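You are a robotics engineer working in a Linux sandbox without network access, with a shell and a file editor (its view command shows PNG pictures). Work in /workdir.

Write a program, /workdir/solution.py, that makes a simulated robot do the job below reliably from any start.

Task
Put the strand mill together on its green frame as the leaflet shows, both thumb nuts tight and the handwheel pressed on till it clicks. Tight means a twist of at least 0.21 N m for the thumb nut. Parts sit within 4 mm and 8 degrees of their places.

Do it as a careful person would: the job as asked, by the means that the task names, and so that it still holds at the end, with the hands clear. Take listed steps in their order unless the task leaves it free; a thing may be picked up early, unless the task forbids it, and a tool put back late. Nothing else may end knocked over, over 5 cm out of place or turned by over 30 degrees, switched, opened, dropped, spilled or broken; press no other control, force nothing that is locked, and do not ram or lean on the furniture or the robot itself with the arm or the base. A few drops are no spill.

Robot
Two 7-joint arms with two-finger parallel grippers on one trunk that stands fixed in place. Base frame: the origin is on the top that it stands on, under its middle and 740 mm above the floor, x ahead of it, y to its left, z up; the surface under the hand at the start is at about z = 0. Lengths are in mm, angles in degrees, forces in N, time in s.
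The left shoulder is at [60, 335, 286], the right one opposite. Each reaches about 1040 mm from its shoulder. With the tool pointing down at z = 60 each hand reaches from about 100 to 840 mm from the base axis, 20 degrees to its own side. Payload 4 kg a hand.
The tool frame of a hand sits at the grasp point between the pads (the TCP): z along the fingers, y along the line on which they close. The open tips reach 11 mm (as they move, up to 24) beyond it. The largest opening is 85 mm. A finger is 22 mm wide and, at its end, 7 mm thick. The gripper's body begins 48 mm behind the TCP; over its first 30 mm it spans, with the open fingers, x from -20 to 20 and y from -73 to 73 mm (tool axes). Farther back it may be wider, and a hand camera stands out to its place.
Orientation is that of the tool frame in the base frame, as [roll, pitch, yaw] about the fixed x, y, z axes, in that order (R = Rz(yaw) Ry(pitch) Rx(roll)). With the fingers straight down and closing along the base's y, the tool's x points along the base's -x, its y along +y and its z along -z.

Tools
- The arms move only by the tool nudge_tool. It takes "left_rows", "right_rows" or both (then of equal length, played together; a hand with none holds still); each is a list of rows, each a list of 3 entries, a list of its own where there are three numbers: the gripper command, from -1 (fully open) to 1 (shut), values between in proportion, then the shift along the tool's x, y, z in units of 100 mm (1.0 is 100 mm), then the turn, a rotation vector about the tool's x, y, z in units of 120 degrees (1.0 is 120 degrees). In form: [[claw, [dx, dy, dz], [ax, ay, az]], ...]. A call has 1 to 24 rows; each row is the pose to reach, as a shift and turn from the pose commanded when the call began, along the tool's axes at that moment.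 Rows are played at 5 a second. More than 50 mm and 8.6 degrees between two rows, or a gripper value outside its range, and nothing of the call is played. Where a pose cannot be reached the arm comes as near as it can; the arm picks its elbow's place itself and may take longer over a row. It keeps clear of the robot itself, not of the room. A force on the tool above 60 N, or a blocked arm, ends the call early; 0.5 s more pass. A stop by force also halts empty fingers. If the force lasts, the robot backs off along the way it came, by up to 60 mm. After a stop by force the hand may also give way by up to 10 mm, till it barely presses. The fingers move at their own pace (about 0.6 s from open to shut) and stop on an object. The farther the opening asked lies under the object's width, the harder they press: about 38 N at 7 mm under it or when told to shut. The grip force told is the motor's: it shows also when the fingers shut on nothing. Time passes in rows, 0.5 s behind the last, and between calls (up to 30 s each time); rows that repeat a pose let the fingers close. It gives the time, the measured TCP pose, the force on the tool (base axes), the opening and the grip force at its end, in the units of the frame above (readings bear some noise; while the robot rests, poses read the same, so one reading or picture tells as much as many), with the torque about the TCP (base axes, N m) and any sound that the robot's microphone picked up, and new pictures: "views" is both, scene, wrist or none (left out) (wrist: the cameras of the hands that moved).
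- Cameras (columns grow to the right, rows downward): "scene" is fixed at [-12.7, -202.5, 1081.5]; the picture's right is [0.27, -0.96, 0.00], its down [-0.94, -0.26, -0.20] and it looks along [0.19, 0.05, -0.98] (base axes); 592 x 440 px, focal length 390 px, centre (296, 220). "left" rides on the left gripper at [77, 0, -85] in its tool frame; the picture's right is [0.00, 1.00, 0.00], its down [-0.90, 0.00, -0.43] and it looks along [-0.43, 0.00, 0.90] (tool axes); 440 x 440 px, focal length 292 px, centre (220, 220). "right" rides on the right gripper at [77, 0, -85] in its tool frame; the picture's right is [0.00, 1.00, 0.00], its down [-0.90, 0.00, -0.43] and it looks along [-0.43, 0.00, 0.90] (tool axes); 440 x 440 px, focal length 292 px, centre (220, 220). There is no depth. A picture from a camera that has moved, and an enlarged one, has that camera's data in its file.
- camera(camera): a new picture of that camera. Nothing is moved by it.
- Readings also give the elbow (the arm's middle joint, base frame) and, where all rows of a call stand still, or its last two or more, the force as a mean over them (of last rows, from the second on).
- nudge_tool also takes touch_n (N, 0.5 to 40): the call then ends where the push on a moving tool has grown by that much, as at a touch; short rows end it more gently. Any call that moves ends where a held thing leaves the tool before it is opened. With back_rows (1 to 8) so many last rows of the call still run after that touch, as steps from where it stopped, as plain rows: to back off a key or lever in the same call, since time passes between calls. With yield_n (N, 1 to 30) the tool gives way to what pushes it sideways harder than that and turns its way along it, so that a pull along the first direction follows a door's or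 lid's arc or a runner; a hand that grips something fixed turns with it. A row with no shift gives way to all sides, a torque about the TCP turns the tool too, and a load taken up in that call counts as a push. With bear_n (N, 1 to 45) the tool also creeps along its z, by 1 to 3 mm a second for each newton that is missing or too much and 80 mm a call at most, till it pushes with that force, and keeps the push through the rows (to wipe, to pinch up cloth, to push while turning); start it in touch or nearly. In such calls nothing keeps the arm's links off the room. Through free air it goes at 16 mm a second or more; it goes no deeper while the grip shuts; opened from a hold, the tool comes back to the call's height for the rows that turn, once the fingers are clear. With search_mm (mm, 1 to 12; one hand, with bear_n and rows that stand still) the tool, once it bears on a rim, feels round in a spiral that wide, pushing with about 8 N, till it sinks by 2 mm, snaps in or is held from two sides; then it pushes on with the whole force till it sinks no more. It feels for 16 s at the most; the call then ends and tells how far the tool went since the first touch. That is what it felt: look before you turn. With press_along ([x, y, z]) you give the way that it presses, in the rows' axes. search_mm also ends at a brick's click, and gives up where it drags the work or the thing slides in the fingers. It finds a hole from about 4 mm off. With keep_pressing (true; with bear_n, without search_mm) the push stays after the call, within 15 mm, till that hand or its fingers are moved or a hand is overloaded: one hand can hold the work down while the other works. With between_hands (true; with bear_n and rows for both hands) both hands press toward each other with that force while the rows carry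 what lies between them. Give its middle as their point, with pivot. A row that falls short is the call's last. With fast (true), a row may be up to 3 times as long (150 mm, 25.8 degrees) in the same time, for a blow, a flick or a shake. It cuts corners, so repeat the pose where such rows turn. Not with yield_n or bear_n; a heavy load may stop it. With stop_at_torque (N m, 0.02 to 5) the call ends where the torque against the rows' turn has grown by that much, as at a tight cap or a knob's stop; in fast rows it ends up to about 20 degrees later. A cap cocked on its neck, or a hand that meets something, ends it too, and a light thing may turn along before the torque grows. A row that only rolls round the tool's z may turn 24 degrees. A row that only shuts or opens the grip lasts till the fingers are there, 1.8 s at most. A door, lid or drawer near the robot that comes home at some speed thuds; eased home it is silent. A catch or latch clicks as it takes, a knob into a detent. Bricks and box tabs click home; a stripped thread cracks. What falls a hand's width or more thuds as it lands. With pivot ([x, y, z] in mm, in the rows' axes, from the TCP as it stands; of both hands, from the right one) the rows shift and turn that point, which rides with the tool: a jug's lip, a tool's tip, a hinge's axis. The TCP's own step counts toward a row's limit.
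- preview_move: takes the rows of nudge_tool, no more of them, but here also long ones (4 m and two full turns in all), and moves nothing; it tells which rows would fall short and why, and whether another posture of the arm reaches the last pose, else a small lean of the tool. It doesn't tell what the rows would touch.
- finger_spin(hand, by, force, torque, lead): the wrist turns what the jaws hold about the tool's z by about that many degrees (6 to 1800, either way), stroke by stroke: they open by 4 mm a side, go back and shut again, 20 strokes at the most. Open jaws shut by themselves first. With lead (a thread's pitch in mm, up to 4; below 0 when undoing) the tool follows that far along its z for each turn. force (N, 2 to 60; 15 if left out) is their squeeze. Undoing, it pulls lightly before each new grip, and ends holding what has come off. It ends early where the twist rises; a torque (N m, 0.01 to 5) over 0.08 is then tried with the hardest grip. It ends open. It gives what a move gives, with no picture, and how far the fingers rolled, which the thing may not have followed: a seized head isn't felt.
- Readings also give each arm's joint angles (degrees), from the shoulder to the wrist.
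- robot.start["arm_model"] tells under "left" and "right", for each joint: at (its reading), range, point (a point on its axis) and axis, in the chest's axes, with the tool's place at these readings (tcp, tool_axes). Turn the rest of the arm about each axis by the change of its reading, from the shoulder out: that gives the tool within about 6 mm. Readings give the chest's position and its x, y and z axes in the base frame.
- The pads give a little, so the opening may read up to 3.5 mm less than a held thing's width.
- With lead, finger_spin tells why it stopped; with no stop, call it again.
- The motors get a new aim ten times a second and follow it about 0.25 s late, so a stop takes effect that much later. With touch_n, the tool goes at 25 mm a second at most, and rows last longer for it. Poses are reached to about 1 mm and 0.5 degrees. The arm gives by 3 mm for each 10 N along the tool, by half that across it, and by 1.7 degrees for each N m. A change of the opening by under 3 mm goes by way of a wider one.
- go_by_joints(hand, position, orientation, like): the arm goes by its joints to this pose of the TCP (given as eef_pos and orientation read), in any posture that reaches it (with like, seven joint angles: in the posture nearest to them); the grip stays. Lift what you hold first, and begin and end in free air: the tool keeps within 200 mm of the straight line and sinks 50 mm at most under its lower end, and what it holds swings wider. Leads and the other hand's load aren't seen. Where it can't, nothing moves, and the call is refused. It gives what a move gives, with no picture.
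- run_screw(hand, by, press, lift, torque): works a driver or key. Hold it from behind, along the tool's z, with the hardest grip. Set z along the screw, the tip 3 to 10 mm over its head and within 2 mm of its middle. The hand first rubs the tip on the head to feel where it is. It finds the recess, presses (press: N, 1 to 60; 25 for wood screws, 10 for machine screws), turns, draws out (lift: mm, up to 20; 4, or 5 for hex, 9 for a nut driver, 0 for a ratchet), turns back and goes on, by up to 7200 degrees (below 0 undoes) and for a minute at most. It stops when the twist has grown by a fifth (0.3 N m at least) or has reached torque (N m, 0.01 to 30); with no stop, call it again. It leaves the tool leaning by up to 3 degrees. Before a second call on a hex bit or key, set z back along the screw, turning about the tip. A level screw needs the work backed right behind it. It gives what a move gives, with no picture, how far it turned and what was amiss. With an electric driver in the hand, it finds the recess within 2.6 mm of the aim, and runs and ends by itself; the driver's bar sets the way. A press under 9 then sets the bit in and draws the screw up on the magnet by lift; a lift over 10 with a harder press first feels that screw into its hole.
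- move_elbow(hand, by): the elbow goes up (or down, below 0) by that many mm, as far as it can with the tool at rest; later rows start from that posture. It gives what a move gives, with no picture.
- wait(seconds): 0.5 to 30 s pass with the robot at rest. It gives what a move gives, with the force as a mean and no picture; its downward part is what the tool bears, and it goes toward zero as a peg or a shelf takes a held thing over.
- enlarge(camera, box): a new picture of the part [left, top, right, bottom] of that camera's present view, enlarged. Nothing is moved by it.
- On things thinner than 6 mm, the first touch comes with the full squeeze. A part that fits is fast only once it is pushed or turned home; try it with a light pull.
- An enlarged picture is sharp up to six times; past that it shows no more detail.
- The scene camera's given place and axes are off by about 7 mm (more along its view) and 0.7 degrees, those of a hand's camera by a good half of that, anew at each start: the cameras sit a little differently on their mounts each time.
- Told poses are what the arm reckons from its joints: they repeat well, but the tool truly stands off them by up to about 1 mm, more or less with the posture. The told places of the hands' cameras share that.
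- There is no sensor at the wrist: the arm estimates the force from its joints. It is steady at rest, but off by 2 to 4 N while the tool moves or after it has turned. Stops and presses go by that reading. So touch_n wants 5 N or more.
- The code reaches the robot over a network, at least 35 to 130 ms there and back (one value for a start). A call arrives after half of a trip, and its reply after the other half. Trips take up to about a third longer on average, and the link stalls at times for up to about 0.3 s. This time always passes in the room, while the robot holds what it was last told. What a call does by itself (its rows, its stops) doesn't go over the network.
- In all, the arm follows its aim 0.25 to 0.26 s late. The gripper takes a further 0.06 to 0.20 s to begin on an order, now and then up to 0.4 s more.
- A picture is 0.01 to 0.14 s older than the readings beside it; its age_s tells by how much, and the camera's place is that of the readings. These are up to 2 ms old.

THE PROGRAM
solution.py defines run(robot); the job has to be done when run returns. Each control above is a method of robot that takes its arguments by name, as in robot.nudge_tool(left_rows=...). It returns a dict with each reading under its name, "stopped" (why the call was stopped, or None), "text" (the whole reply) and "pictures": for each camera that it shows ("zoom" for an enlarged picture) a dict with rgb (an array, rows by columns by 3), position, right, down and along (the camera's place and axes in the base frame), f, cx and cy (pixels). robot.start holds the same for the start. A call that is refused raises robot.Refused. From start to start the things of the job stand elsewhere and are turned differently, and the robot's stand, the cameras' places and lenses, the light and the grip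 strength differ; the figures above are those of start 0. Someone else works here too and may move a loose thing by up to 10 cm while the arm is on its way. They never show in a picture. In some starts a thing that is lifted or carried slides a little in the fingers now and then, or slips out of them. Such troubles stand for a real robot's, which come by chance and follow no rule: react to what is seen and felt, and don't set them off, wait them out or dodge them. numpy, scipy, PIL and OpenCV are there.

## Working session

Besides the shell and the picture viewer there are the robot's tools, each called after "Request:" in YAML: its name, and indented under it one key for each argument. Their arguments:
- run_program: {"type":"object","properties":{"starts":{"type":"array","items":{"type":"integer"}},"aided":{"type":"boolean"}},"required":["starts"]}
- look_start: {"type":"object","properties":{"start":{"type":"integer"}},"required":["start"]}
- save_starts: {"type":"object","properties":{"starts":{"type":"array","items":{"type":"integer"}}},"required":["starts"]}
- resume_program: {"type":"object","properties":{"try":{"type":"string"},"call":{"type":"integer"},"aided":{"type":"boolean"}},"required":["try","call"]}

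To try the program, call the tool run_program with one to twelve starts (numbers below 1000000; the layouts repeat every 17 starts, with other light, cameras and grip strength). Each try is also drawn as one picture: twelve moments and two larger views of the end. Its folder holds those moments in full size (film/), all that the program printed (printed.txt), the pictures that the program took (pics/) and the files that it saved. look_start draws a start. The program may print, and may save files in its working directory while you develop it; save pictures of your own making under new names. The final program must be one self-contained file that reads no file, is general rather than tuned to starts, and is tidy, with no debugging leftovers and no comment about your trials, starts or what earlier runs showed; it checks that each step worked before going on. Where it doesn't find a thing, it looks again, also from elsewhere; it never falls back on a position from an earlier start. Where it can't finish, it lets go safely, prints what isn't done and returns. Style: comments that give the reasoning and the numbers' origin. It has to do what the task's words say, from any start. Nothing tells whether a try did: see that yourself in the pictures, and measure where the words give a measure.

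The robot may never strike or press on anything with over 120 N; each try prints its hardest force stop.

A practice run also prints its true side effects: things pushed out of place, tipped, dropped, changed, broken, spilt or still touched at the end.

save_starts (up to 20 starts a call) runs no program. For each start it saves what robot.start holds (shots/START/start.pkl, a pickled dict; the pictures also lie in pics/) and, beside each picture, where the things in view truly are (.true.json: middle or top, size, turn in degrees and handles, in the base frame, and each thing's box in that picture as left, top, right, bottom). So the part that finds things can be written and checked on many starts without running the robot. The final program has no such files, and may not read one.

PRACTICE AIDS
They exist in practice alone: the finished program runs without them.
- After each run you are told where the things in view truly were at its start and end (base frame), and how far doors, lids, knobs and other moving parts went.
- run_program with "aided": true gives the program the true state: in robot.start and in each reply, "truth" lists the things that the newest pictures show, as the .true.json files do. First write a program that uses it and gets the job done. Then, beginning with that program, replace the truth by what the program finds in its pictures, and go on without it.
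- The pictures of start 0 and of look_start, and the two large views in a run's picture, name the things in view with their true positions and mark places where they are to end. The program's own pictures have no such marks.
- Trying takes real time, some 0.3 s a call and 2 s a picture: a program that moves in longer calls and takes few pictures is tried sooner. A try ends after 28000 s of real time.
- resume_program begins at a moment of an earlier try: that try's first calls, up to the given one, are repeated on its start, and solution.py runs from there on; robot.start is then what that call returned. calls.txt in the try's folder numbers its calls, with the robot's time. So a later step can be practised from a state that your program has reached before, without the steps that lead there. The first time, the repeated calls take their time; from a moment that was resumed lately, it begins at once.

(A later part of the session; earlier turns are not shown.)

```bash
cd /workdir && ls && wc -l src/*.py && cat src/70_job.py
```

```text
build.py
dev
dump.py
ed.py
mkexp.py
mont.py
pics
runs
shots
show.py
solution.py
src
start0
tmp
tr.sh
  225 src/10_geometry.py
   29 src/11_trace.py
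  218 src/20_things.py
  349 src/30_vision.py
  253 src/40_arm.py
  367 src/50_bench.py
  141 src/60_grips.py
  255 src/70_job.py
 1837 total
# ---------------------------------------------------------------------------
# The job.
# ---------------------------------------------------------------------------

LIGHT_TOUCH = 7.0   # N; the force reading wanders by up to 4 N while the tool moves
FIRM_TOUCH = 12.0   # N; more than a part needs to slide down its posts
# A nut is tight from 0.21 N m on. The wrist misjudges a twist by up to 0.08 N m, and the pads slip at about 0.45.
SNUG, TIGHT = 0.30, 0.38
TRIES = 8           # setbacks allowed in one step


class Fitter:
    def __init__(self, robot):
        self.robot = robot
        self.bench = Bench(robot)
        self.seats = leaflet_steps()

    # -- one step -----------------------------------------------------------

    def complete(self, seat):
        """Keep at one step of the leaflet till its part is seen in place."""
        for _ in range(TRIES):
            try:
                for _ in range(6):
                    self.advance(seat)
                    if seat.part:
                        print(f"done: {seat.name}")
                        return
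            except Trouble as trouble:
                print(f"{seat.name}: {trouble}")
                trace("TROUBLE", str(trouble))
                self.recover()
        raise Trouble(f"the {seat.name} could not be fitted")

    def advance(self, seat):
        """Carry one part: into the seat if that can be done, else out of the way or to where it is easier to take."""
        bench = self.bench
        bench.find_parts(bench.frame[:3, 3])
        loose = [part for part in bench.lying() if not part.fitted]
        parts = [part for part in loose if part.kind is seat.kind]
        if not parts:
            raise Trouble(f"no {seat.kind.name} is to be seen")
        place = (bench.frame @ seat.place)[:3, 3]
        part = min(parts, key=lambda part: (round(seat.kind.tip_over(part.pose, seat.place) / 90), not self.in_the_way(part),
                                            np.linalg.norm(part.centre - place)))
        stray = next((other for other in loose if other is not part and self.in_the_way(other)), None)
        bench.inspect(stray or part)
        planner = Planner(bench, stray or part)
        if stray:
            own = [later for later in self.seats if later.kind is stray.kind and not later.part]
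            seat = min(own, key=lambda later: stray.kind.tip_over(stray.pose, later.place))
        elif plan := planner.carry(part.pose, seat.ways(bench.frame), seat.lean):
            self.take(plan)
            self.install(plan, seat)
            return
        plan = planner.stopover(seat)
        if not plan:
            raise Trouble(f"no grip reaches the {planner.kind.name}")
        self.take(plan)
        self.set_down(plan.arm, plan.way)

    def in_the_way(self, part):
        """Whether a part lies on the frame's base, where the growing mill would shut it in."""
        zone = Solid((*BASE_SIZE / 2, 200), self.bench.frame)
        return Obstacles([zone]).clearance(apply(part.pose, part.kind.skin)) < 0

    # -- taking and setting down --------------------------------------------

    def go_to(self, arm, tools, without=None):
        """Travel to the first of these tool poses, in a posture that also serves for the rest."""
        posture = self.bench.posture_for(arm, tools, self.bench.obstacles(arm, without))
        if not posture:
            raise Trouble(f"the {arm.name} arm does not reach")
        self.bench.travel(arm, posture[1])

    def take(self, plan):
        arm, part, grip = plan.arm, plan.part, plan.grip
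        kind, others = part.kind, self.bench.mill(part)
        arm.open_to(plan.opening)
        self.go_to(arm, [backed_off(part.pose @ grip.tool, HOVER), part.pose @ grip.tool])
        # The last look is from just over the part, so that it cannot be moved unnoticed.
        for height in (HOVER - 10, 45):
            if arm.slide(backed_off(part.pose @ grip.tool, height), 15):
                raise Trouble(f"the hand was stopped on its way to the {kind.name}")
            view = arm.look(part.centre, 2 * kind.radius + 30)
            pose = fit(kind.shape, part.pose, [view], 2.5, (2, 2, 0.7, 0.5, 0.5, 2), others=others)
            trace("approach", height, pose, share_seen(kind.shape, pose, view, others), view=view, found=(kind, pose), others=others)
            if share_seen(kind.shape, pose, view, others) < 0.5 or gap(pose, part.pose)[0] > 4:
                raise Trouble(f"the {kind.name} has been moved")
            part.pose = pose
        tool = part.pose @ grip.tool
        if arm.slide(tool, 4, touch_n=LIGHT_TOUCH) and gap(arm.pose, tool)[0] > 2:
            raise Trouble(f"a finger met something beside the {kind.name}")
        arm.open_to(0)
        trace("shut", arm.width, grip.width, arm.pose, tool, arm.read("wrist_force"))
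        # The pads give by up to 3.5 mm.
        if not grip.width - 4.5 < arm.width < grip.width + 2:
            arm.open_to(plan.opening)
            raise Trouble(f"the fingers did not close squarely on the {kind.name}")
        arm.held, arm.hold, arm.pinch = part, inverse(grip.tool), arm.width
        self.moved(arm, arm.slide(backed_off(tool, 25), 5, touch_n=2 * FIRM_TOUCH) or arm.slide(backed_off(tool, HOVER)))
        self.check_hold(arm)

    def moved(self, arm, stopped):
        if stopped:
            raise Trouble(stopped)

    def check_hold(self, arm):
        """Measure how the part now sits in the fingers: the pads leave it free to slide and swivel between them."""
        kind = arm.held.kind
        if not arm.is_holding():
            raise Trouble(f"the {kind.name} has slipped out of the fingers")
        pose = arm.pose @ arm.hold
        view = arm.look(apply(pose, kind.middle), 2 * kind.radius + 40)
        fits = [fit(kind.shape, pose, [view], reach, (4, 0.7, 4, 1, 6, 1), arm.pose[:3, :3]) for reach in (1.5, 4, 8)]
        seen = [share_seen(kind.shape, pose, view) for pose in fits]
        hold = inverse(arm.pose) @ fits[np.argmax(seen)]
        trace("hold", hold @ inverse(arm.hold), seen, arm.width, view=view, found=(kind, fits[np.argmax(seen)]))
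        if max(seen) < 0.45:
            raise Trouble(f"the {kind.name} has shifted in the fingers")
        arm.hold = hold
        return view

    def set_down(self, arm, way):
        """Lower the held part onto the table till it touches, let go and rise."""
        self.go_to(arm, [step @ inverse(arm.hold) for step in way])
        self.moved(arm, arm.slide(shift(z=45) @ way[-1] @ inverse(arm.hold)))
        self.check_hold(arm)
        tool = way[-1] @ inverse(arm.hold)
        stopped = arm.slide(shift(z=5) @ tool, 4, touch_n=LIGHT_TOUCH)
        if stopped:
            raise Trouble(f"something is in the way where the {arm.held.kind.name} was to be set down")
        arm.slide(shift(z=-2) @ tool, 1, touch_n=LIGHT_TOUCH)
        trace("set down", arm.pose, tool, arm.read("wrist_force"))
        self.let_go(arm, way[-1])
        arm.slide(backed_off(arm.aim, HOVER))

    @staticmethod
    def let_go(arm, pose):
        arm.open_to(arm.pinch + 2 + 2 * RELEASE_GAP)
        arm.held.pose, arm.held = pose, None

    # -- fitting ------------------------------------------------------------

    def sight(self, arm):
        """How far the mill stands from where it is thought to be, as this hand sees it from here.

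        The held part is measured from the same place, so the errors of arm and camera cancel.
        """
        bench = self.bench
        views = [self.check_hold(arm), arm.look()]
        others = [solid for part in bench.lying() for solid in part.solids()] + arm.held.kind.shape.at(arm.pose @ arm.hold)
        frame = fit(FRAME, bench.frame, views, 4, (1.5, 1.5, 1.5, 0.2, 0.2, 0.3), others=others)
        for view in views[1:]:
            trace("sight", inverse(bench.frame) @ frame, share_seen(FRAME, frame, view, others), view=view, found=(FRAME, frame), others=others)
        return frame @ inverse(bench.frame)

    def install(self, plan, seat):
        arm, part = plan.arm, plan.part
        self.go_to(arm, [step @ inverse(arm.hold) for step in plan.way])
        clear = arm.aim[2, 3] + 25
        {NUT: self.screw_on, WHEEL: self.press_on}.get(part.kind, self.lower_in)(arm, plan.way)
        if arm.held:
            self.let_go(arm, plan.way[-1])
        self.moved(arm, arm.slide(backed_off(arm.aim, clear - arm.aim[2, 3]), 12))
        self.confirm(arm, part, seat)

    def feel_in(self, arm, home, along):
        """Move the held part in till the tool is home, feeling round for the hole wherever it bears on a rim.

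        The holes have under 1 mm of play, less than the arm can be aimed. Tells whether it got there.
        """
        def left():
            return (home[:3, 3] - arm.pose[:3, 3]) @ along

        arm.slide(pose_of(2 * along) @ home, 2.5, touch_n=LIGHT_TOUCH)
        for _ in range(3):
            before = left()
            trace("felt", inverse(self.bench.frame) @ arm.pose @ arm.hold, before, arm.read("wrist_force"))
            if before < 2.5 or not arm.is_holding():
                break
            arm.play([arm.aim] * 2, bear_n=10, search_mm=4, press_along=(along @ arm.aim[:3, :3]).tolist())
            if left() > before - 2:
                break
        if not arm.is_holding():
            raise Trouble(f"the {arm.held.kind.name} has slipped out of the fingers")
        return left() < 2.5

    def lower_in(self, arm, way):
        """Lower the held part over the posts, or between them, till it sits."""
        for _ in range(3):
            error = self.sight(arm)
            over, home = (error @ step @ inverse(arm.hold) for step in way)
            self.moved(arm, arm.slide(shift(z=-4) @ over, 5))
            if self.feel_in(arm, home, -Z):
                return
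            self.moved(arm, arm.slide(shift(z=over[2, 3] - arm.aim[2, 3]) @ arm.aim, 12))
        raise Trouble(f"the {arm.held.kind.name} does not go down")

    def screw_on(self, arm, way):
        """Slip the held nut over the plain end of its post, run it down the thread and tighten it."""
        nut = arm.held
        self.lower_in(arm, [way[0], shift(z=THREAD_LENGTH) @ way[-1]])
        self.let_go(arm, pose_of((arm.pose @ arm.hold)[:3, 3]))
        nut.fitted = True
        start = self.square_up(arm, nut)
        # Six turns take it down. The strokes leave the hand a little askew, so it is set straight every other turn.
        for _ in range(6):
            tight = arm.twirl(800, SNUG)
            down = start - self.square_up(arm, nut) > THREAD_LENGTH - 3
            if tight and down:
                arm.twirl(30, TIGHT)
                nut.pose = way[-1]
                return
            if tight:
                arm.twirl(-400, None)       # it binds before it is down: start the thread anew
                self.square_up(arm, nut)
        raise Trouble("the nut does not come tight")

    def square_up(self, arm, nut):
        """Find a nut on its post and bring the open fingers upright round it. Gives its height."""
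        arm.open_to(42)
        view = arm.look(nut.centre, 70)
        guesses = [fit(NUT.shape, shift(z=-drop) @ nut.pose, [view], 2, (1, 1, 3, 0.2, 0.2, 0.2)) for drop in (0, 2, 4)]
        nut.pose = max(guesses, key=lambda guess: share_seen(NUT.shape, guess, view))
        trace("nut", inverse(self.bench.frame) @ nut.pose, inverse(nut.pose) @ arm.pose, share_seen(NUT.shape, nut.pose, view), view=view, found=(NUT, nut.pose))
        if share_seen(NUT.shape, nut.pose, view) < 0.6:
            nut.pose, nut.fitted = None, False
            raise Trouble("the nut has come off its post")
        # The fingertips end 3 mm over the plate when the nut is down.
        self.moved(arm, arm.slide(pose_of(nut.pose[:3, 3] + (tip_reach(28) - 12) * Z, axes_along(-Z, arm.aim[:3, 0]))))
        return nut.pose[2, 3]

    def press_on(self, arm, way):
        raise Halt()

    def confirm(self, arm, part, seat):
        """See that the part sits in its place."""
        kind, others = part.kind, self.bench.mill(part)
        arm.open_to(FULL_OPENING)
        view = arm.look(part.centre, 2 * kind.radius + 30)
        pose = fit(kind.shape, part.pose, [view], 3, (2, 2, 2, 2, 2, 2), others=others)
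        trace("confirm", seat.name, inverse(part.pose) @ pose, share_seen(kind.shape, pose, view, others), view=view, found=(kind, pose), others=others)
        part.fitted, seat.part = True, part

    # -- setbacks -----------------------------------------------------------

    def recover(self):
        raise Halt()


class Halt(Exception):
    pass
```

```bash
cd /workdir && cat src/10_geometry.py src/11_trace.py src/20_things.py
```

```text
import collections
import functools
import heapq
import itertools

import cv2
import numpy as np
from scipy.spatial.transform import Rotation

# ---------------------------------------------------------------------------
# Geometry. Lengths are in mm, angles in degrees, poses are 4 x 4 matrices.
# ---------------------------------------------------------------------------

X, Y, Z = np.eye(3)


def unit(v):
    return v / np.maximum(np.linalg.norm(v, axis=-1, keepdims=True), 1e-9)


def spin(axis, angle):
    """Rotation matrices about a unit axis, for one angle or an array of them."""
    a = np.radians(np.asarray(angle, float))[..., None, None]
    k = np.array([[0, -axis[2], axis[1]], [axis[2], 0, -axis[0]], [-axis[1], axis[0], 0]])
    return np.eye(3) + np.sin(a) * k + (1 - np.cos(a)) * (k @ k)


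def pose_of(position=(0, 0, 0), axes=np.eye(3)):
    pose = np.eye(4)
    pose[:3, :3], pose[:3, 3] = axes, position
    return pose


def shift(x=0.0, y=0.0, z=0.0):
    return pose_of((x, y, z))


def turn(axis, angle):
    return pose_of(axes=spin(axis, angle))


def inverse(pose):
    return pose_of(-pose[:3, :3].T @ pose[:3, 3], pose[:3, :3].T)


def apply(pose, points):
    return np.asarray(points) @ pose[:3, :3].T + pose[:3, 3]


def nudged(pose, step):
    """The pose shifted by step[:3] and turned about its own origin by step[3:] (radians)."""
    return pose_of(pose[:3, 3] + step[:3], Rotation.from_rotvec(step[3:]).as_matrix() @ pose[:3, :3])


def rotvec(pose):
    return Rotation.from_matrix(pose[:3, :3]).as_rotvec(degrees=True)


def between(a, b, share):
    """The pose that share of the straight way from a to b."""
    swing = np.radians(rotvec(b @ inverse(a)))
    return nudged(a, share * np.r_[b[:3, 3] - a[:3, 3], swing])


def gap(a, b):
    """Distance and angle between two poses."""
    return np.linalg.norm(a[:3, 3] - b[:3, 3]), np.linalg.norm(rotvec(inverse(a) @ b))


def angle_between(a, b):
    return np.degrees(np.arccos(np.clip(unit(a) @ unit(b), -1, 1)))


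def heading(v):
    return np.degrees(np.arctan2(v[1], v[0]))


class Solid:
    """A box, or a cylinder about its own z, given by its half sizes and its pose."""

    def __init__(self, half, pose, is_round=False):
        self.half, self.pose, self.is_round = np.array(half, float), pose, is_round

    def at(self, pose):
        return Solid(self.half, pose @ self.pose, self.is_round)

    def grown(self, by):
        return Solid(self.half + by, self.pose, self.is_round)

    def hides(self, eye, points, grow):
        """Which points this solid, grown by some mm, covers as seen from the eye."""
        start = (points - self.pose[:3, 3]) @ self.pose[:3, :3]
        way = (eye - points) @ self.pose[:3, :3] + 1e-9
        half = self.half + grow
        a, b = (-half - start) / way, (half - start) / way
        enter, leave = np.minimum(a, b), np.maximum(a, b)
        if self.is_round:
            square = (way[..., :2] ** 2).sum(-1)
            middle = -(start[..., :2] * way[..., :2]).sum(-1) / square
            spread = middle ** 2 - ((start[..., :2] ** 2).sum(-1) - half[0] ** 2) / square
            spread = np.sign(spread) * np.sqrt(np.abs(spread))
            enter[..., :2], leave[..., :2] = (middle - spread)[..., None], (middle + spread)[..., None]
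        return np.maximum(enter.max(-1), 0) < np.minimum(leave.min(-1), 1)

    def skin(self, spacing):
        """Points spread over the surface."""
        ticks = [np.linspace(-1, 1, int(np.ceil(2 * h / spacing)) + 1) for h in self.half]
        grid = np.stack(np.meshgrid(*ticks), -1).reshape(-1, 3)
        grid = grid[np.abs(grid).max(1) > 0.999]
        if self.is_round:
            grid[:, :2] = unit(grid[:, :2]) * np.abs(grid[:, :2]).max(1, keepdims=True)
        return apply(self.pose, grid * self.half)


def cuboid(xs, ys, zs):
    """A box between these limits."""
    low, high = np.array([xs, ys, zs], float).T
    return Solid(np.abs(high - low) / 2, pose_of((low + high) / 2))


def axes_along(z, x_near):
    """Right-handed axes with this z, and x as near to x_near as it can be."""
    y = unit(np.cross(z, x_near))
    return np.column_stack([np.cross(y, unit(z)), y, unit(z)])


def rod(a, b, radius):
    """A cylinder from a to b."""
    a, b = np.array(a, float), np.array(b, float)
    axes = axes_along(b - a, np.eye(3)[np.abs(b - a).argmin()])
    return Solid((radius, radius, np.linalg.norm(b - a) / 2), pose_of((a + b) / 2, axes), True)


class Obstacles:
    """Many solids, stacked for quick distance queries."""

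    def __init__(self, solids):
        self.centre = np.array([s.pose[:3, 3] for s in solids])
        self.axes = np.array([s.pose[:3, :3] for s in solids])
        self.half = np.array([s.half for s in solids])
        self.is_round = np.array([s.is_round for s in solids])

    def distances(self, points, which=slice(None)):
        """Signed distance of each point (columns) from each solid (rows)."""
        local = np.abs((points - self.centre[which, None]) @ self.axes[which])
        is_round = self.is_round[which]
        local[is_round, :, 0] = np.hypot(local[is_round, :, 0], local[is_round, :, 1])
        local[is_round, :, 1] = 0
        out = local - self.half[which, None]
        return np.linalg.norm(np.maximum(out, 0), axis=2) + np.minimum(out.max(2), 0)

    def clearance(self, points, enough=30.0):
        """The least distance of any point from any solid, up to what is enough."""
        middle = points.mean(0, keepdims=True)
        near = self.distances(middle)[:, 0] < np.linalg.norm(points - middle, axis=1).max() + enough
        return self.distances(points, near).min(initial=enough)


class Shape:
    """What a thing looks like: its solids, and samples along its edges.

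    An edge sample has a core point, a tangent, the normals of the two faces that meet there and
    the radius by which the edge is rounded. The side of a cylinder is an edge without faces.
    """

    def __init__(self, spacing):
        self.spacing = spacing
        self.solids = []
        self.samples = np.zeros((0, 13))

    def edge(self, points, tangent, face_a, face_b, radius=0.0):
        columns = [np.broadcast_to(c, points.shape) for c in (tangent, face_a, face_b)]
        core = points - radius * (columns[1] + columns[2])
        self.samples = np.vstack([self.samples, np.column_stack([core, *columns, np.full(len(core), radius)])])

    def line(self, a, b, face_a, face_b, radius=0.0):
        a, b = np.array(a, float), np.array(b, float)
        count = max(1, round(np.linalg.norm(b - a) / self.spacing))
        self.edge(a + (np.arange(count)[:, None] + 0.5) / count * (b - a), unit(b - a), face_a, face_b, radius)

    def rim(self, centre, face, radius, wall=0, rounding=0.0, keep=None):
        """A circular edge of a flat face; its wall looks outward (1), inward (-1) or is unseen (0)."""
        count = max(10, round(2 * np.pi * radius / self.spacing))
        out = spin(face, (np.arange(count) + 0.5) * 360 / count) @ np.roll(face, 1)
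        if keep:
            out = out[keep(centre + radius * out)]
        self.edge(centre + radius * out, np.cross(face, out), face, wall * out if wall else face, rounding)

    def box(self, centre, size, rounding=0.0, foot=True):
        """A box; without its foot edges where it grows out of a face of its own colour."""
        centre, half = np.array(centre, float), np.array(size) / 2
        self.solids.append(Solid(half, pose_of(centre)))
        for along, sign_a, sign_b in itertools.product((X, Y, Z), (-1, 1), (-1, 1)):
            a, b = sign_a * np.roll(along, 1), sign_b * np.roll(along, 2)
            if foot or (a + b)[2] >= 0:
                self.line(centre + (a + b - along) * half, centre + (a + b + along) * half, a, b, rounding)

    def cylinder(self, a, b, radius, rims=(True, True), rounding=0.0):
        a, b = np.array(a, float), np.array(b, float)
        axis, none = unit(b - a), np.zeros(3)
        self.solids.append(rod(a, b, radius))
        self.line(a, b, none, none, radius)
        self.line(b, a, none, none, radius)
        for wanted, centre, face in zip(rims, (a, b), (-axis, axis)):
            if wanted:
                self.rim(centre, face, radius, 1, rounding)

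    def outline(self, eye, stride=1):
        """Edge points, their tangents and which of them show from an eye (or from each of many eyes)."""
        core, tangent, a, b, radius = np.split(self.samples[::stride], [3, 6, 9, 12], axis=1)
        eye = eye[..., None, :]
        sight = unit(eye - core)
        seen_a, seen_b = (sight * a).sum(-1) > 0.03, (sight * b).sum(-1) > 0.03
        side = unit(np.cross(tangent, sight))
        side = np.where((side * (a + b)).sum(-1, keepdims=True) < 0, -side, side)
        points = core + radius * np.where((seen_a & seen_b)[..., None], unit(a + b), side)
        shown = seen_a | seen_b | ~a.any(1)
        for solid in self.solids:
            shown &= ~solid.hides(eye, points, -0.7)
        return points, tangent, shown

    def at(self, pose):
        return [solid.at(pose) for solid in self.solids]


import pickle, time
TRACE = {"n": 0, "quiet": {"hypothesis"}, "log": [], "file": None}


def _short(v):
    if isinstance(v, np.ndarray) and v.shape == (4, 4):
        return "<%.1f %.1f %.1f | %.1f %.1f %.1f>" % (*v[:3, 3], *Rotation.from_matrix(v[:3, :3]).as_euler("xyz", degrees=True))
    if isinstance(v, (list, tuple, np.ndarray)):
        return "[" + " ".join(_short(x) for x in v) + "]"
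    return "%.2f" % v if isinstance(v, (float, np.floating)) else str(v)


def trace(what, *values, view=None, found=None, **more):
    if what in TRACE["quiet"]:
        return
    tag = ""
    if view is not None and TRACE["file"]:
        TRACE["n"] += 1
        tag = " #%d" % TRACE["n"]
        d = dict(view.__dict__)
        del d["smooth"]
        d["rgb"] = cv2.imencode(".png", d["rgb"])[1]
        d["covers"] = [s.__dict__ for s in view.covers]
        more = {k: [s.__dict__ for s in v] if k == "others" else v for k, v in more.items()}
        with open("views.pkl", "ab") as f:
            pickle.dump(dict(n=TRACE["n"], what=what, view=d, found=found and (getattr(found[0], "name", "frame"), found[1]), values=values, **more), f)
    print("%s %s%s (cpu %.0f)" % (what, " ".join(_short(v) for v in values), tag, time.process_time()), file=TRACE["file"], flush=True)


# ---------------------------------------------------------------------------
# The mill. Sizes are those of the kit, measured with the hand cameras. Each part
# has the axes that it has in the finished mill: x away from the robot, y along
# the rollers (the handwheel is at -y), z up.
# ---------------------------------------------------------------------------

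POST_X, POST_Y = 24.0, 70.0     # the four posts stand at (+-POST_X, +-POST_Y)
POST_TOP = 120.0                # of the two threaded posts; the plain ones end at 107
PEDESTAL_TOP = 34.0
BEARING_HEIGHT, SPACER_HEIGHT, PLATE_THICKNESS, NUT_HEIGHT = 15.0, 31.0, 6.0, 15.0
LOWER_AXLE = PEDESTAL_TOP + BEARING_HEIGHT
UPPER_AXLE = LOWER_AXLE + SPACER_HEIGHT
PLATE_SEAT = UPPER_AXLE + BEARING_HEIGHT
THREAD_LENGTH, THREAD_PITCH = 8.0, 1.25     # what a nut has to travel once it has slipped over a post's plain end
BOARD_TOP = 10.0                # of the frame's base and of both wooden boards
BASE_SIZE = np.array([110.0, 198.5])


def frame_shape():
    """Origin: on the table under the middle."""
    shape = Shape(3.0)
    shape.box((0, 0, 5.4), (*BASE_SIZE, 9.2), 1.5)
    for side in (-1, 1):
        y = side * POST_Y
        shape.box((0, y, 21.8), (70, 19.5, 23.6), 1.3, foot=False)
        for x, top, taper, tip in ((-side * POST_X, POST_TOP, 1, 3.0), (side * POST_X, 107.0, 6, 1.8)):
            shape.cylinder((x, y, PEDESTAL_TOP), (x, y, top - taper), 3.95, (False, False))
            shape.solids.append(rod((x, y, top - taper), (x, y, top), tip))
            shape.rim(np.array([x, y, top]), Z, tip)
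        for x in (-45, 45):
            shape.rim(np.array([x, side * 90, 12.2]), Z, 4.05)      # bolt heads
    return shape


def block_shape(height, grooved):
    """A 66 x 18 block with two holes, and a half-round groove in the faces (+-1 in z) named."""
    shape, groove, top = Shape(1.6), 6.7, height / 2
    shape.solids.append(cuboid((-9, 9), (-9, 9), [face * (top - groove * (face in grooved)) for face in (-1, 1)]))
    for end in (-1, 1):
        shape.solids.append(cuboid((end * groove, end * 33), (-9, 9), (-top, top)))
        for face in (-1, 1):
            z, inner = face * top, end * groove * (face in grooved)
            shape.line((end * 33, face * 9, -top), (end * 33, face * 9, top), end * X, face * Y)
            shape.line((end * 33, -9, z), (end * 33, 9, z), end * X, face * Z)
            shape.rim(np.array([end * POST_X, 0, z]), face * Z, 4.75)
            for side in (-1, 1):
                shape.line((end * 33, side * 9, z), (inner, side * 9, z), side * Y, face * Z)
            if face in grooved:
                shape.line((inner, -9, z), (inner, 9, z), face * Z, face * Z)
                shape.rim(np.array([0, end * 9, z]), end * Y, groove, -1, keep=lambda p: np.abs(p[:, 2]) < top - 0.5)
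    return shape


def roller_shape(stub_end):
    """Eight ribs of 30 mm on a 12 mm axle that ends at y = 82 and -stub_end. Origin: amid the ribs."""
    shape = Shape(3.0)
    shape.cylinder((0, 59, 0), (0, 82, 0), 5.9, (False, True), 0.8)
    shape.cylinder((0, -stub_end, 0), (0, -59, 0), 5.9, (True, False), 0.8)
    shape.solids.append(rod((0, -59, 0), (0, 59, 0), 12))
    limits = [-58.7] + [15 * k + side * 3.5 for k in range(-3, 4) for side in (-1, 1)] + [58.7]
    for a, b in zip(limits[::2], limits[1::2]):
        shape.cylinder((0, a, 0), (0, b, 0), 15)
    return shape


def plate_shape():
    """Origin: the middle of the underside."""
    shape = Shape(2.5)
    shape.box((0, 0, PLATE_THICKNESS / 2), (66, 164, PLATE_THICKNESS))
    shape.box((0, 0, 17.5), (13.5, 49.5, 23), 2.0)      # the handle
    for x, y in itertools.product((-POST_X, POST_X), (-POST_Y, POST_Y)):
        shape.rim(np.array([x, y, PLATE_THICKNESS]), Z, 4.8)
    return shape


def nut_shape():
    """A 28 mm head on a 16 mm boss. Origin: the middle of the top face."""
    shape = Shape(1.3)
    shape.cylinder((0, 0, -10.3), (0, 0, 0), 13.8, rounding=0.7)
    shape.cylinder((0, 0, -NUT_HEIGHT), (0, 0, -10.3), 8.2, (True, False))
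    shape.rim(np.zeros(3), Z, 4.3)
    shape.rim(-NUT_HEIGHT * Z, -Z, 4.8)
    return shape


def wheel_shape():
    """A 56 x 16 disc with its bore towards +y and the crank low on the other side. Origin: its middle."""
    shape = Shape(2.0)
    shape.cylinder((0, -8, 0), (0, 8, 0), 28, rounding=1.0)
    shape.rim(7 * Y, Y, 6.4)
    shape.cylinder((0, -30, -18), (0, -16, -18), 5.9, (True, False), 1.5)
    return shape


class Kind:
    """A sort of part.

    colours: the classes its pixels can fall in. rests: (roll, pitch) in which it can lie.
    pinches: (point, closing direction, width) where two pads can hold it. bites: how far the
    fingertips may reach past that point, the best first. twins: turns that leave it looking the
    same. axis: the direction about which any turn does. sure: the share of its edges that a picture
    has to confirm; round, shiny surfaces mirror the table and so lose some of their outline.
    """

    def __init__(self, name, count, shape, colours, rests, pinches, bites, twins=(), axis=None, sure=0.83):
        self.name, self.count, self.shape, self.colours = name, count, shape, colours
        self.rests, self.pinches, self.bites, self.axis, self.sure = rests, pinches, bites, axis, sure
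        self.twins = [np.eye(4), *twins]
        self.skin = np.vstack([solid.skin(9.0) for solid in shape.solids])
        self.middle = (self.skin.min(0) + self.skin.max(0)) / 2
        self.radius = np.linalg.norm(self.skin - self.middle, axis=1).max()

    def flat_rests(self):
        """The axes in which it lies still on a level surface."""
        return [spin(Y, pitch) @ spin(X, roll) for roll, pitch in self.rests if roll % 90 == pitch % 90 == 0]

    def tip_over(self, a, b):
        """The angle by which it has to be tipped to get from axes a to axes b; turning about the upright is free."""
        if self.axis is not None:
            return min(abs(angle_between(a[2, :3], self.axis) - angle_between(b[2, :3] @ twin[:3, :3], self.axis))
                       for twin in self.twins)
        return min(angle_between(a[2, :3], b[2, :3] @ twin[:3, :3]) for twin in self.twins)

    def rolled(self, pose, x_near):
        """A round part turned about its axis, so that its x comes as near to this direction as it can."""
        if self.axis is None:
            return pose
        x_near = x_near @ pose[:3, :3]
        return pose @ turn(self.axis, np.degrees(np.arctan2(np.cross(X, x_near) @ self.axis, x_near[0])))

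    def nearest_twin(self, pose, other):
        """Of all poses in which it looks just as in this one, the one most like the other."""
        return min((self.rolled(pose @ twin, other[:3, 0]) for twin in self.twins), key=lambda twin: gap(twin, other)[1])

    def tidied(self, pose):
        """A measured pose made level if it is so within 1.5 mm; a round part gets a level x axis."""
        axes = pose[:3, :3]
        if self.axis is not None:
            axes = self.rolled(pose, np.cross(axes @ self.axis, Z))[:3, :3]
        up = np.round(axes[2])
        if up @ up == 1 and np.radians(angle_between(axes[2], up)) * self.radius < 1.5:
            axes = Rotation.from_rotvec(np.cross(axes @ up, Z)).as_matrix() @ axes
        return pose_of(apply(pose, self.middle) - axes @ self.middle, axes)


def block_pinches():
    return [((x, 0, 0), Y, 18.0) for x in (0, -3, 3, -16, 16)] + [((0, 0, 0), X, 66.0)]


def round_pinches(point, axis, width, angles):
    return [(point, spin(axis, angle) @ X, width) for angle in angles]


LEANS = (0, -12, 12, -24, 24)   # a block may lie with one end up on a board or on the frame
BRASS, GREY = ("brass", "pale"), ("black", "pale")     # brass glares white under a lamp
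FRAME = frame_shape()
BEARING = Kind("brass bearing block", 4, block_shape(BEARING_HEIGHT, (1,)), BRASS,
               [(roll, lean) for roll in (0, 90, 180) for lean in LEANS],
               block_pinches() + [((x, 0, 0), Z, BEARING_HEIGHT) for x in (-16, 16)], (5, 3, 0, -2), [turn(Z, 180)])
SPACER = Kind("black spacer block", 2, block_shape(SPACER_HEIGHT, (-1, 1)), GREY,
              [(roll, lean) for roll in (0, 90) for lean in LEANS] + [(0, 90)],
              block_pinches() + [((0, 0, 0), Z, SPACER_HEIGHT)], (6, 1, -2, -5), [turn(axis, 180) for axis in (Z, X, Y)])
# The pads span two ribs of a roller when they are centred on its middle groove.
ROLLER_PINCHES = round_pinches((0, 0, 0), Y, 30.0, (0, -15, 15, -30, 30))
SILVER = Kind("silver roller", 1, roller_shape(100), GREY, [(0, 0)], ROLLER_PINCHES, (11, 8, 5), axis=Y, sure=0.62)
WHITE = Kind("white roller", 1, roller_shape(82), ("pale",), [(0, 0)], ROLLER_PINCHES, (11, 8, 5),
             [turn(Z, 180)], axis=Y, sure=0.62)
PLATE = Kind("top plate", 1, plate_shape(), GREY, [(0, 0)],
             [((0, 0, 18), X, 14.0), ((0, 0, 18), Y, 50.0)], (9, 6, 3), [turn(Z, 180)])
NUT = Kind("thumb nut", 2, nut_shape(), BRASS, [(roll, 0) for roll in (0, 22, 44, 67, 90, 155, 180)],
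           round_pinches((0, 0, -5), Z, 28.0, range(0, 180, 20)), (7, 4, 1), axis=Z)
WHEEL = Kind("handwheel", 1, wheel_shape(), ("red",), [(0, 0), (-90, 0), (60, 0)],
             round_pinches((0, 0, 0), Y, 56.0, range(-90, 90, 15)), (12, 9, 5, 0, -3), sure=0.72)
KINDS = (BEARING, SPACER, SILVER, WHITE, PLATE, NUT, WHEEL)


class Seat:
    """A part's place in the mill, in the frame's axes.

    lead: the shifts from that place through which the part comes in. lean: how far the tool may
    lean from upright there. turns: other ways round in which the part may sit, with their cost.
    """

    def __init__(self, name, kind, place, lead, lean, turns=()):
        self.name, self.kind, self.place, self.lead, self.lean = name, kind, place, lead, lean
        self.turns = [(cost, twin @ other) for twin in kind.twins for cost, other in [(0, np.eye(4)), *turns]]
        self.part = None

    def ways(self, frame):
        """Each way in, as (cost, the part's poses from where it hovers to where it sits)."""
        return [(cost, [frame @ shift(*step) @ self.place @ turned for step in [*self.lead, (0, 0, 0)]])
                for cost, turned in self.turns]


def leaflet_steps():
    """The seats in the order of the leaflet's pictures 2 to 9."""

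    def stacked(name, kind, place, lean=20, turns=()):
        # It hovers with its underside 12 mm over the tall posts.
        return Seat(name, kind, place, [(0, 0, POST_TOP + 12 - apply(place, kind.skin)[:, 2].min())], lean, turns)

    def pair(name, kind, height, roll=0):
        return [stacked(f"{side} {name}", kind, shift(0, y, height) @ turn(X, roll)) for side, y in sides]

    sides = (("left", POST_Y), ("right", -POST_Y))
    rolls = [(0, turn(Y, roll)) for roll in (-15, 15, -30, 30)]
    return [*pair("lower bearing block", BEARING, PEDESTAL_TOP + BEARING_HEIGHT / 2),
            stacked("silver roller", SILVER, shift(z=LOWER_AXLE), turns=rolls),
            *pair("spacer block", SPACER, LOWER_AXLE + SPACER_HEIGHT / 2),
            stacked("white roller", WHITE, shift(z=UPPER_AXLE), turns=rolls),
            *pair("upper bearing block", BEARING, UPPER_AXLE + BEARING_HEIGHT / 2, roll=180),
            stacked("top plate", PLATE, shift(z=PLATE_SEAT)),
            *[stacked(f"{side} thumb nut", NUT, shift(-np.sign(y) * POST_X, y, PLATE_SEAT + PLATE_THICKNESS + NUT_HEIGHT),
                      lean=10, turns=[(0, turn(Z, yaw)) for yaw in range(30, 360, 30)]) for side, y in sides],
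            Seat("handwheel", WHEEL, shift(0, -95, LOWER_AXLE), [(0, -20, 75), (0, -20, 0)], 50,
                 [(abs(roll) / 5, turn(Y, roll)) for roll in range(-165, 181, 15) if roll])]
```

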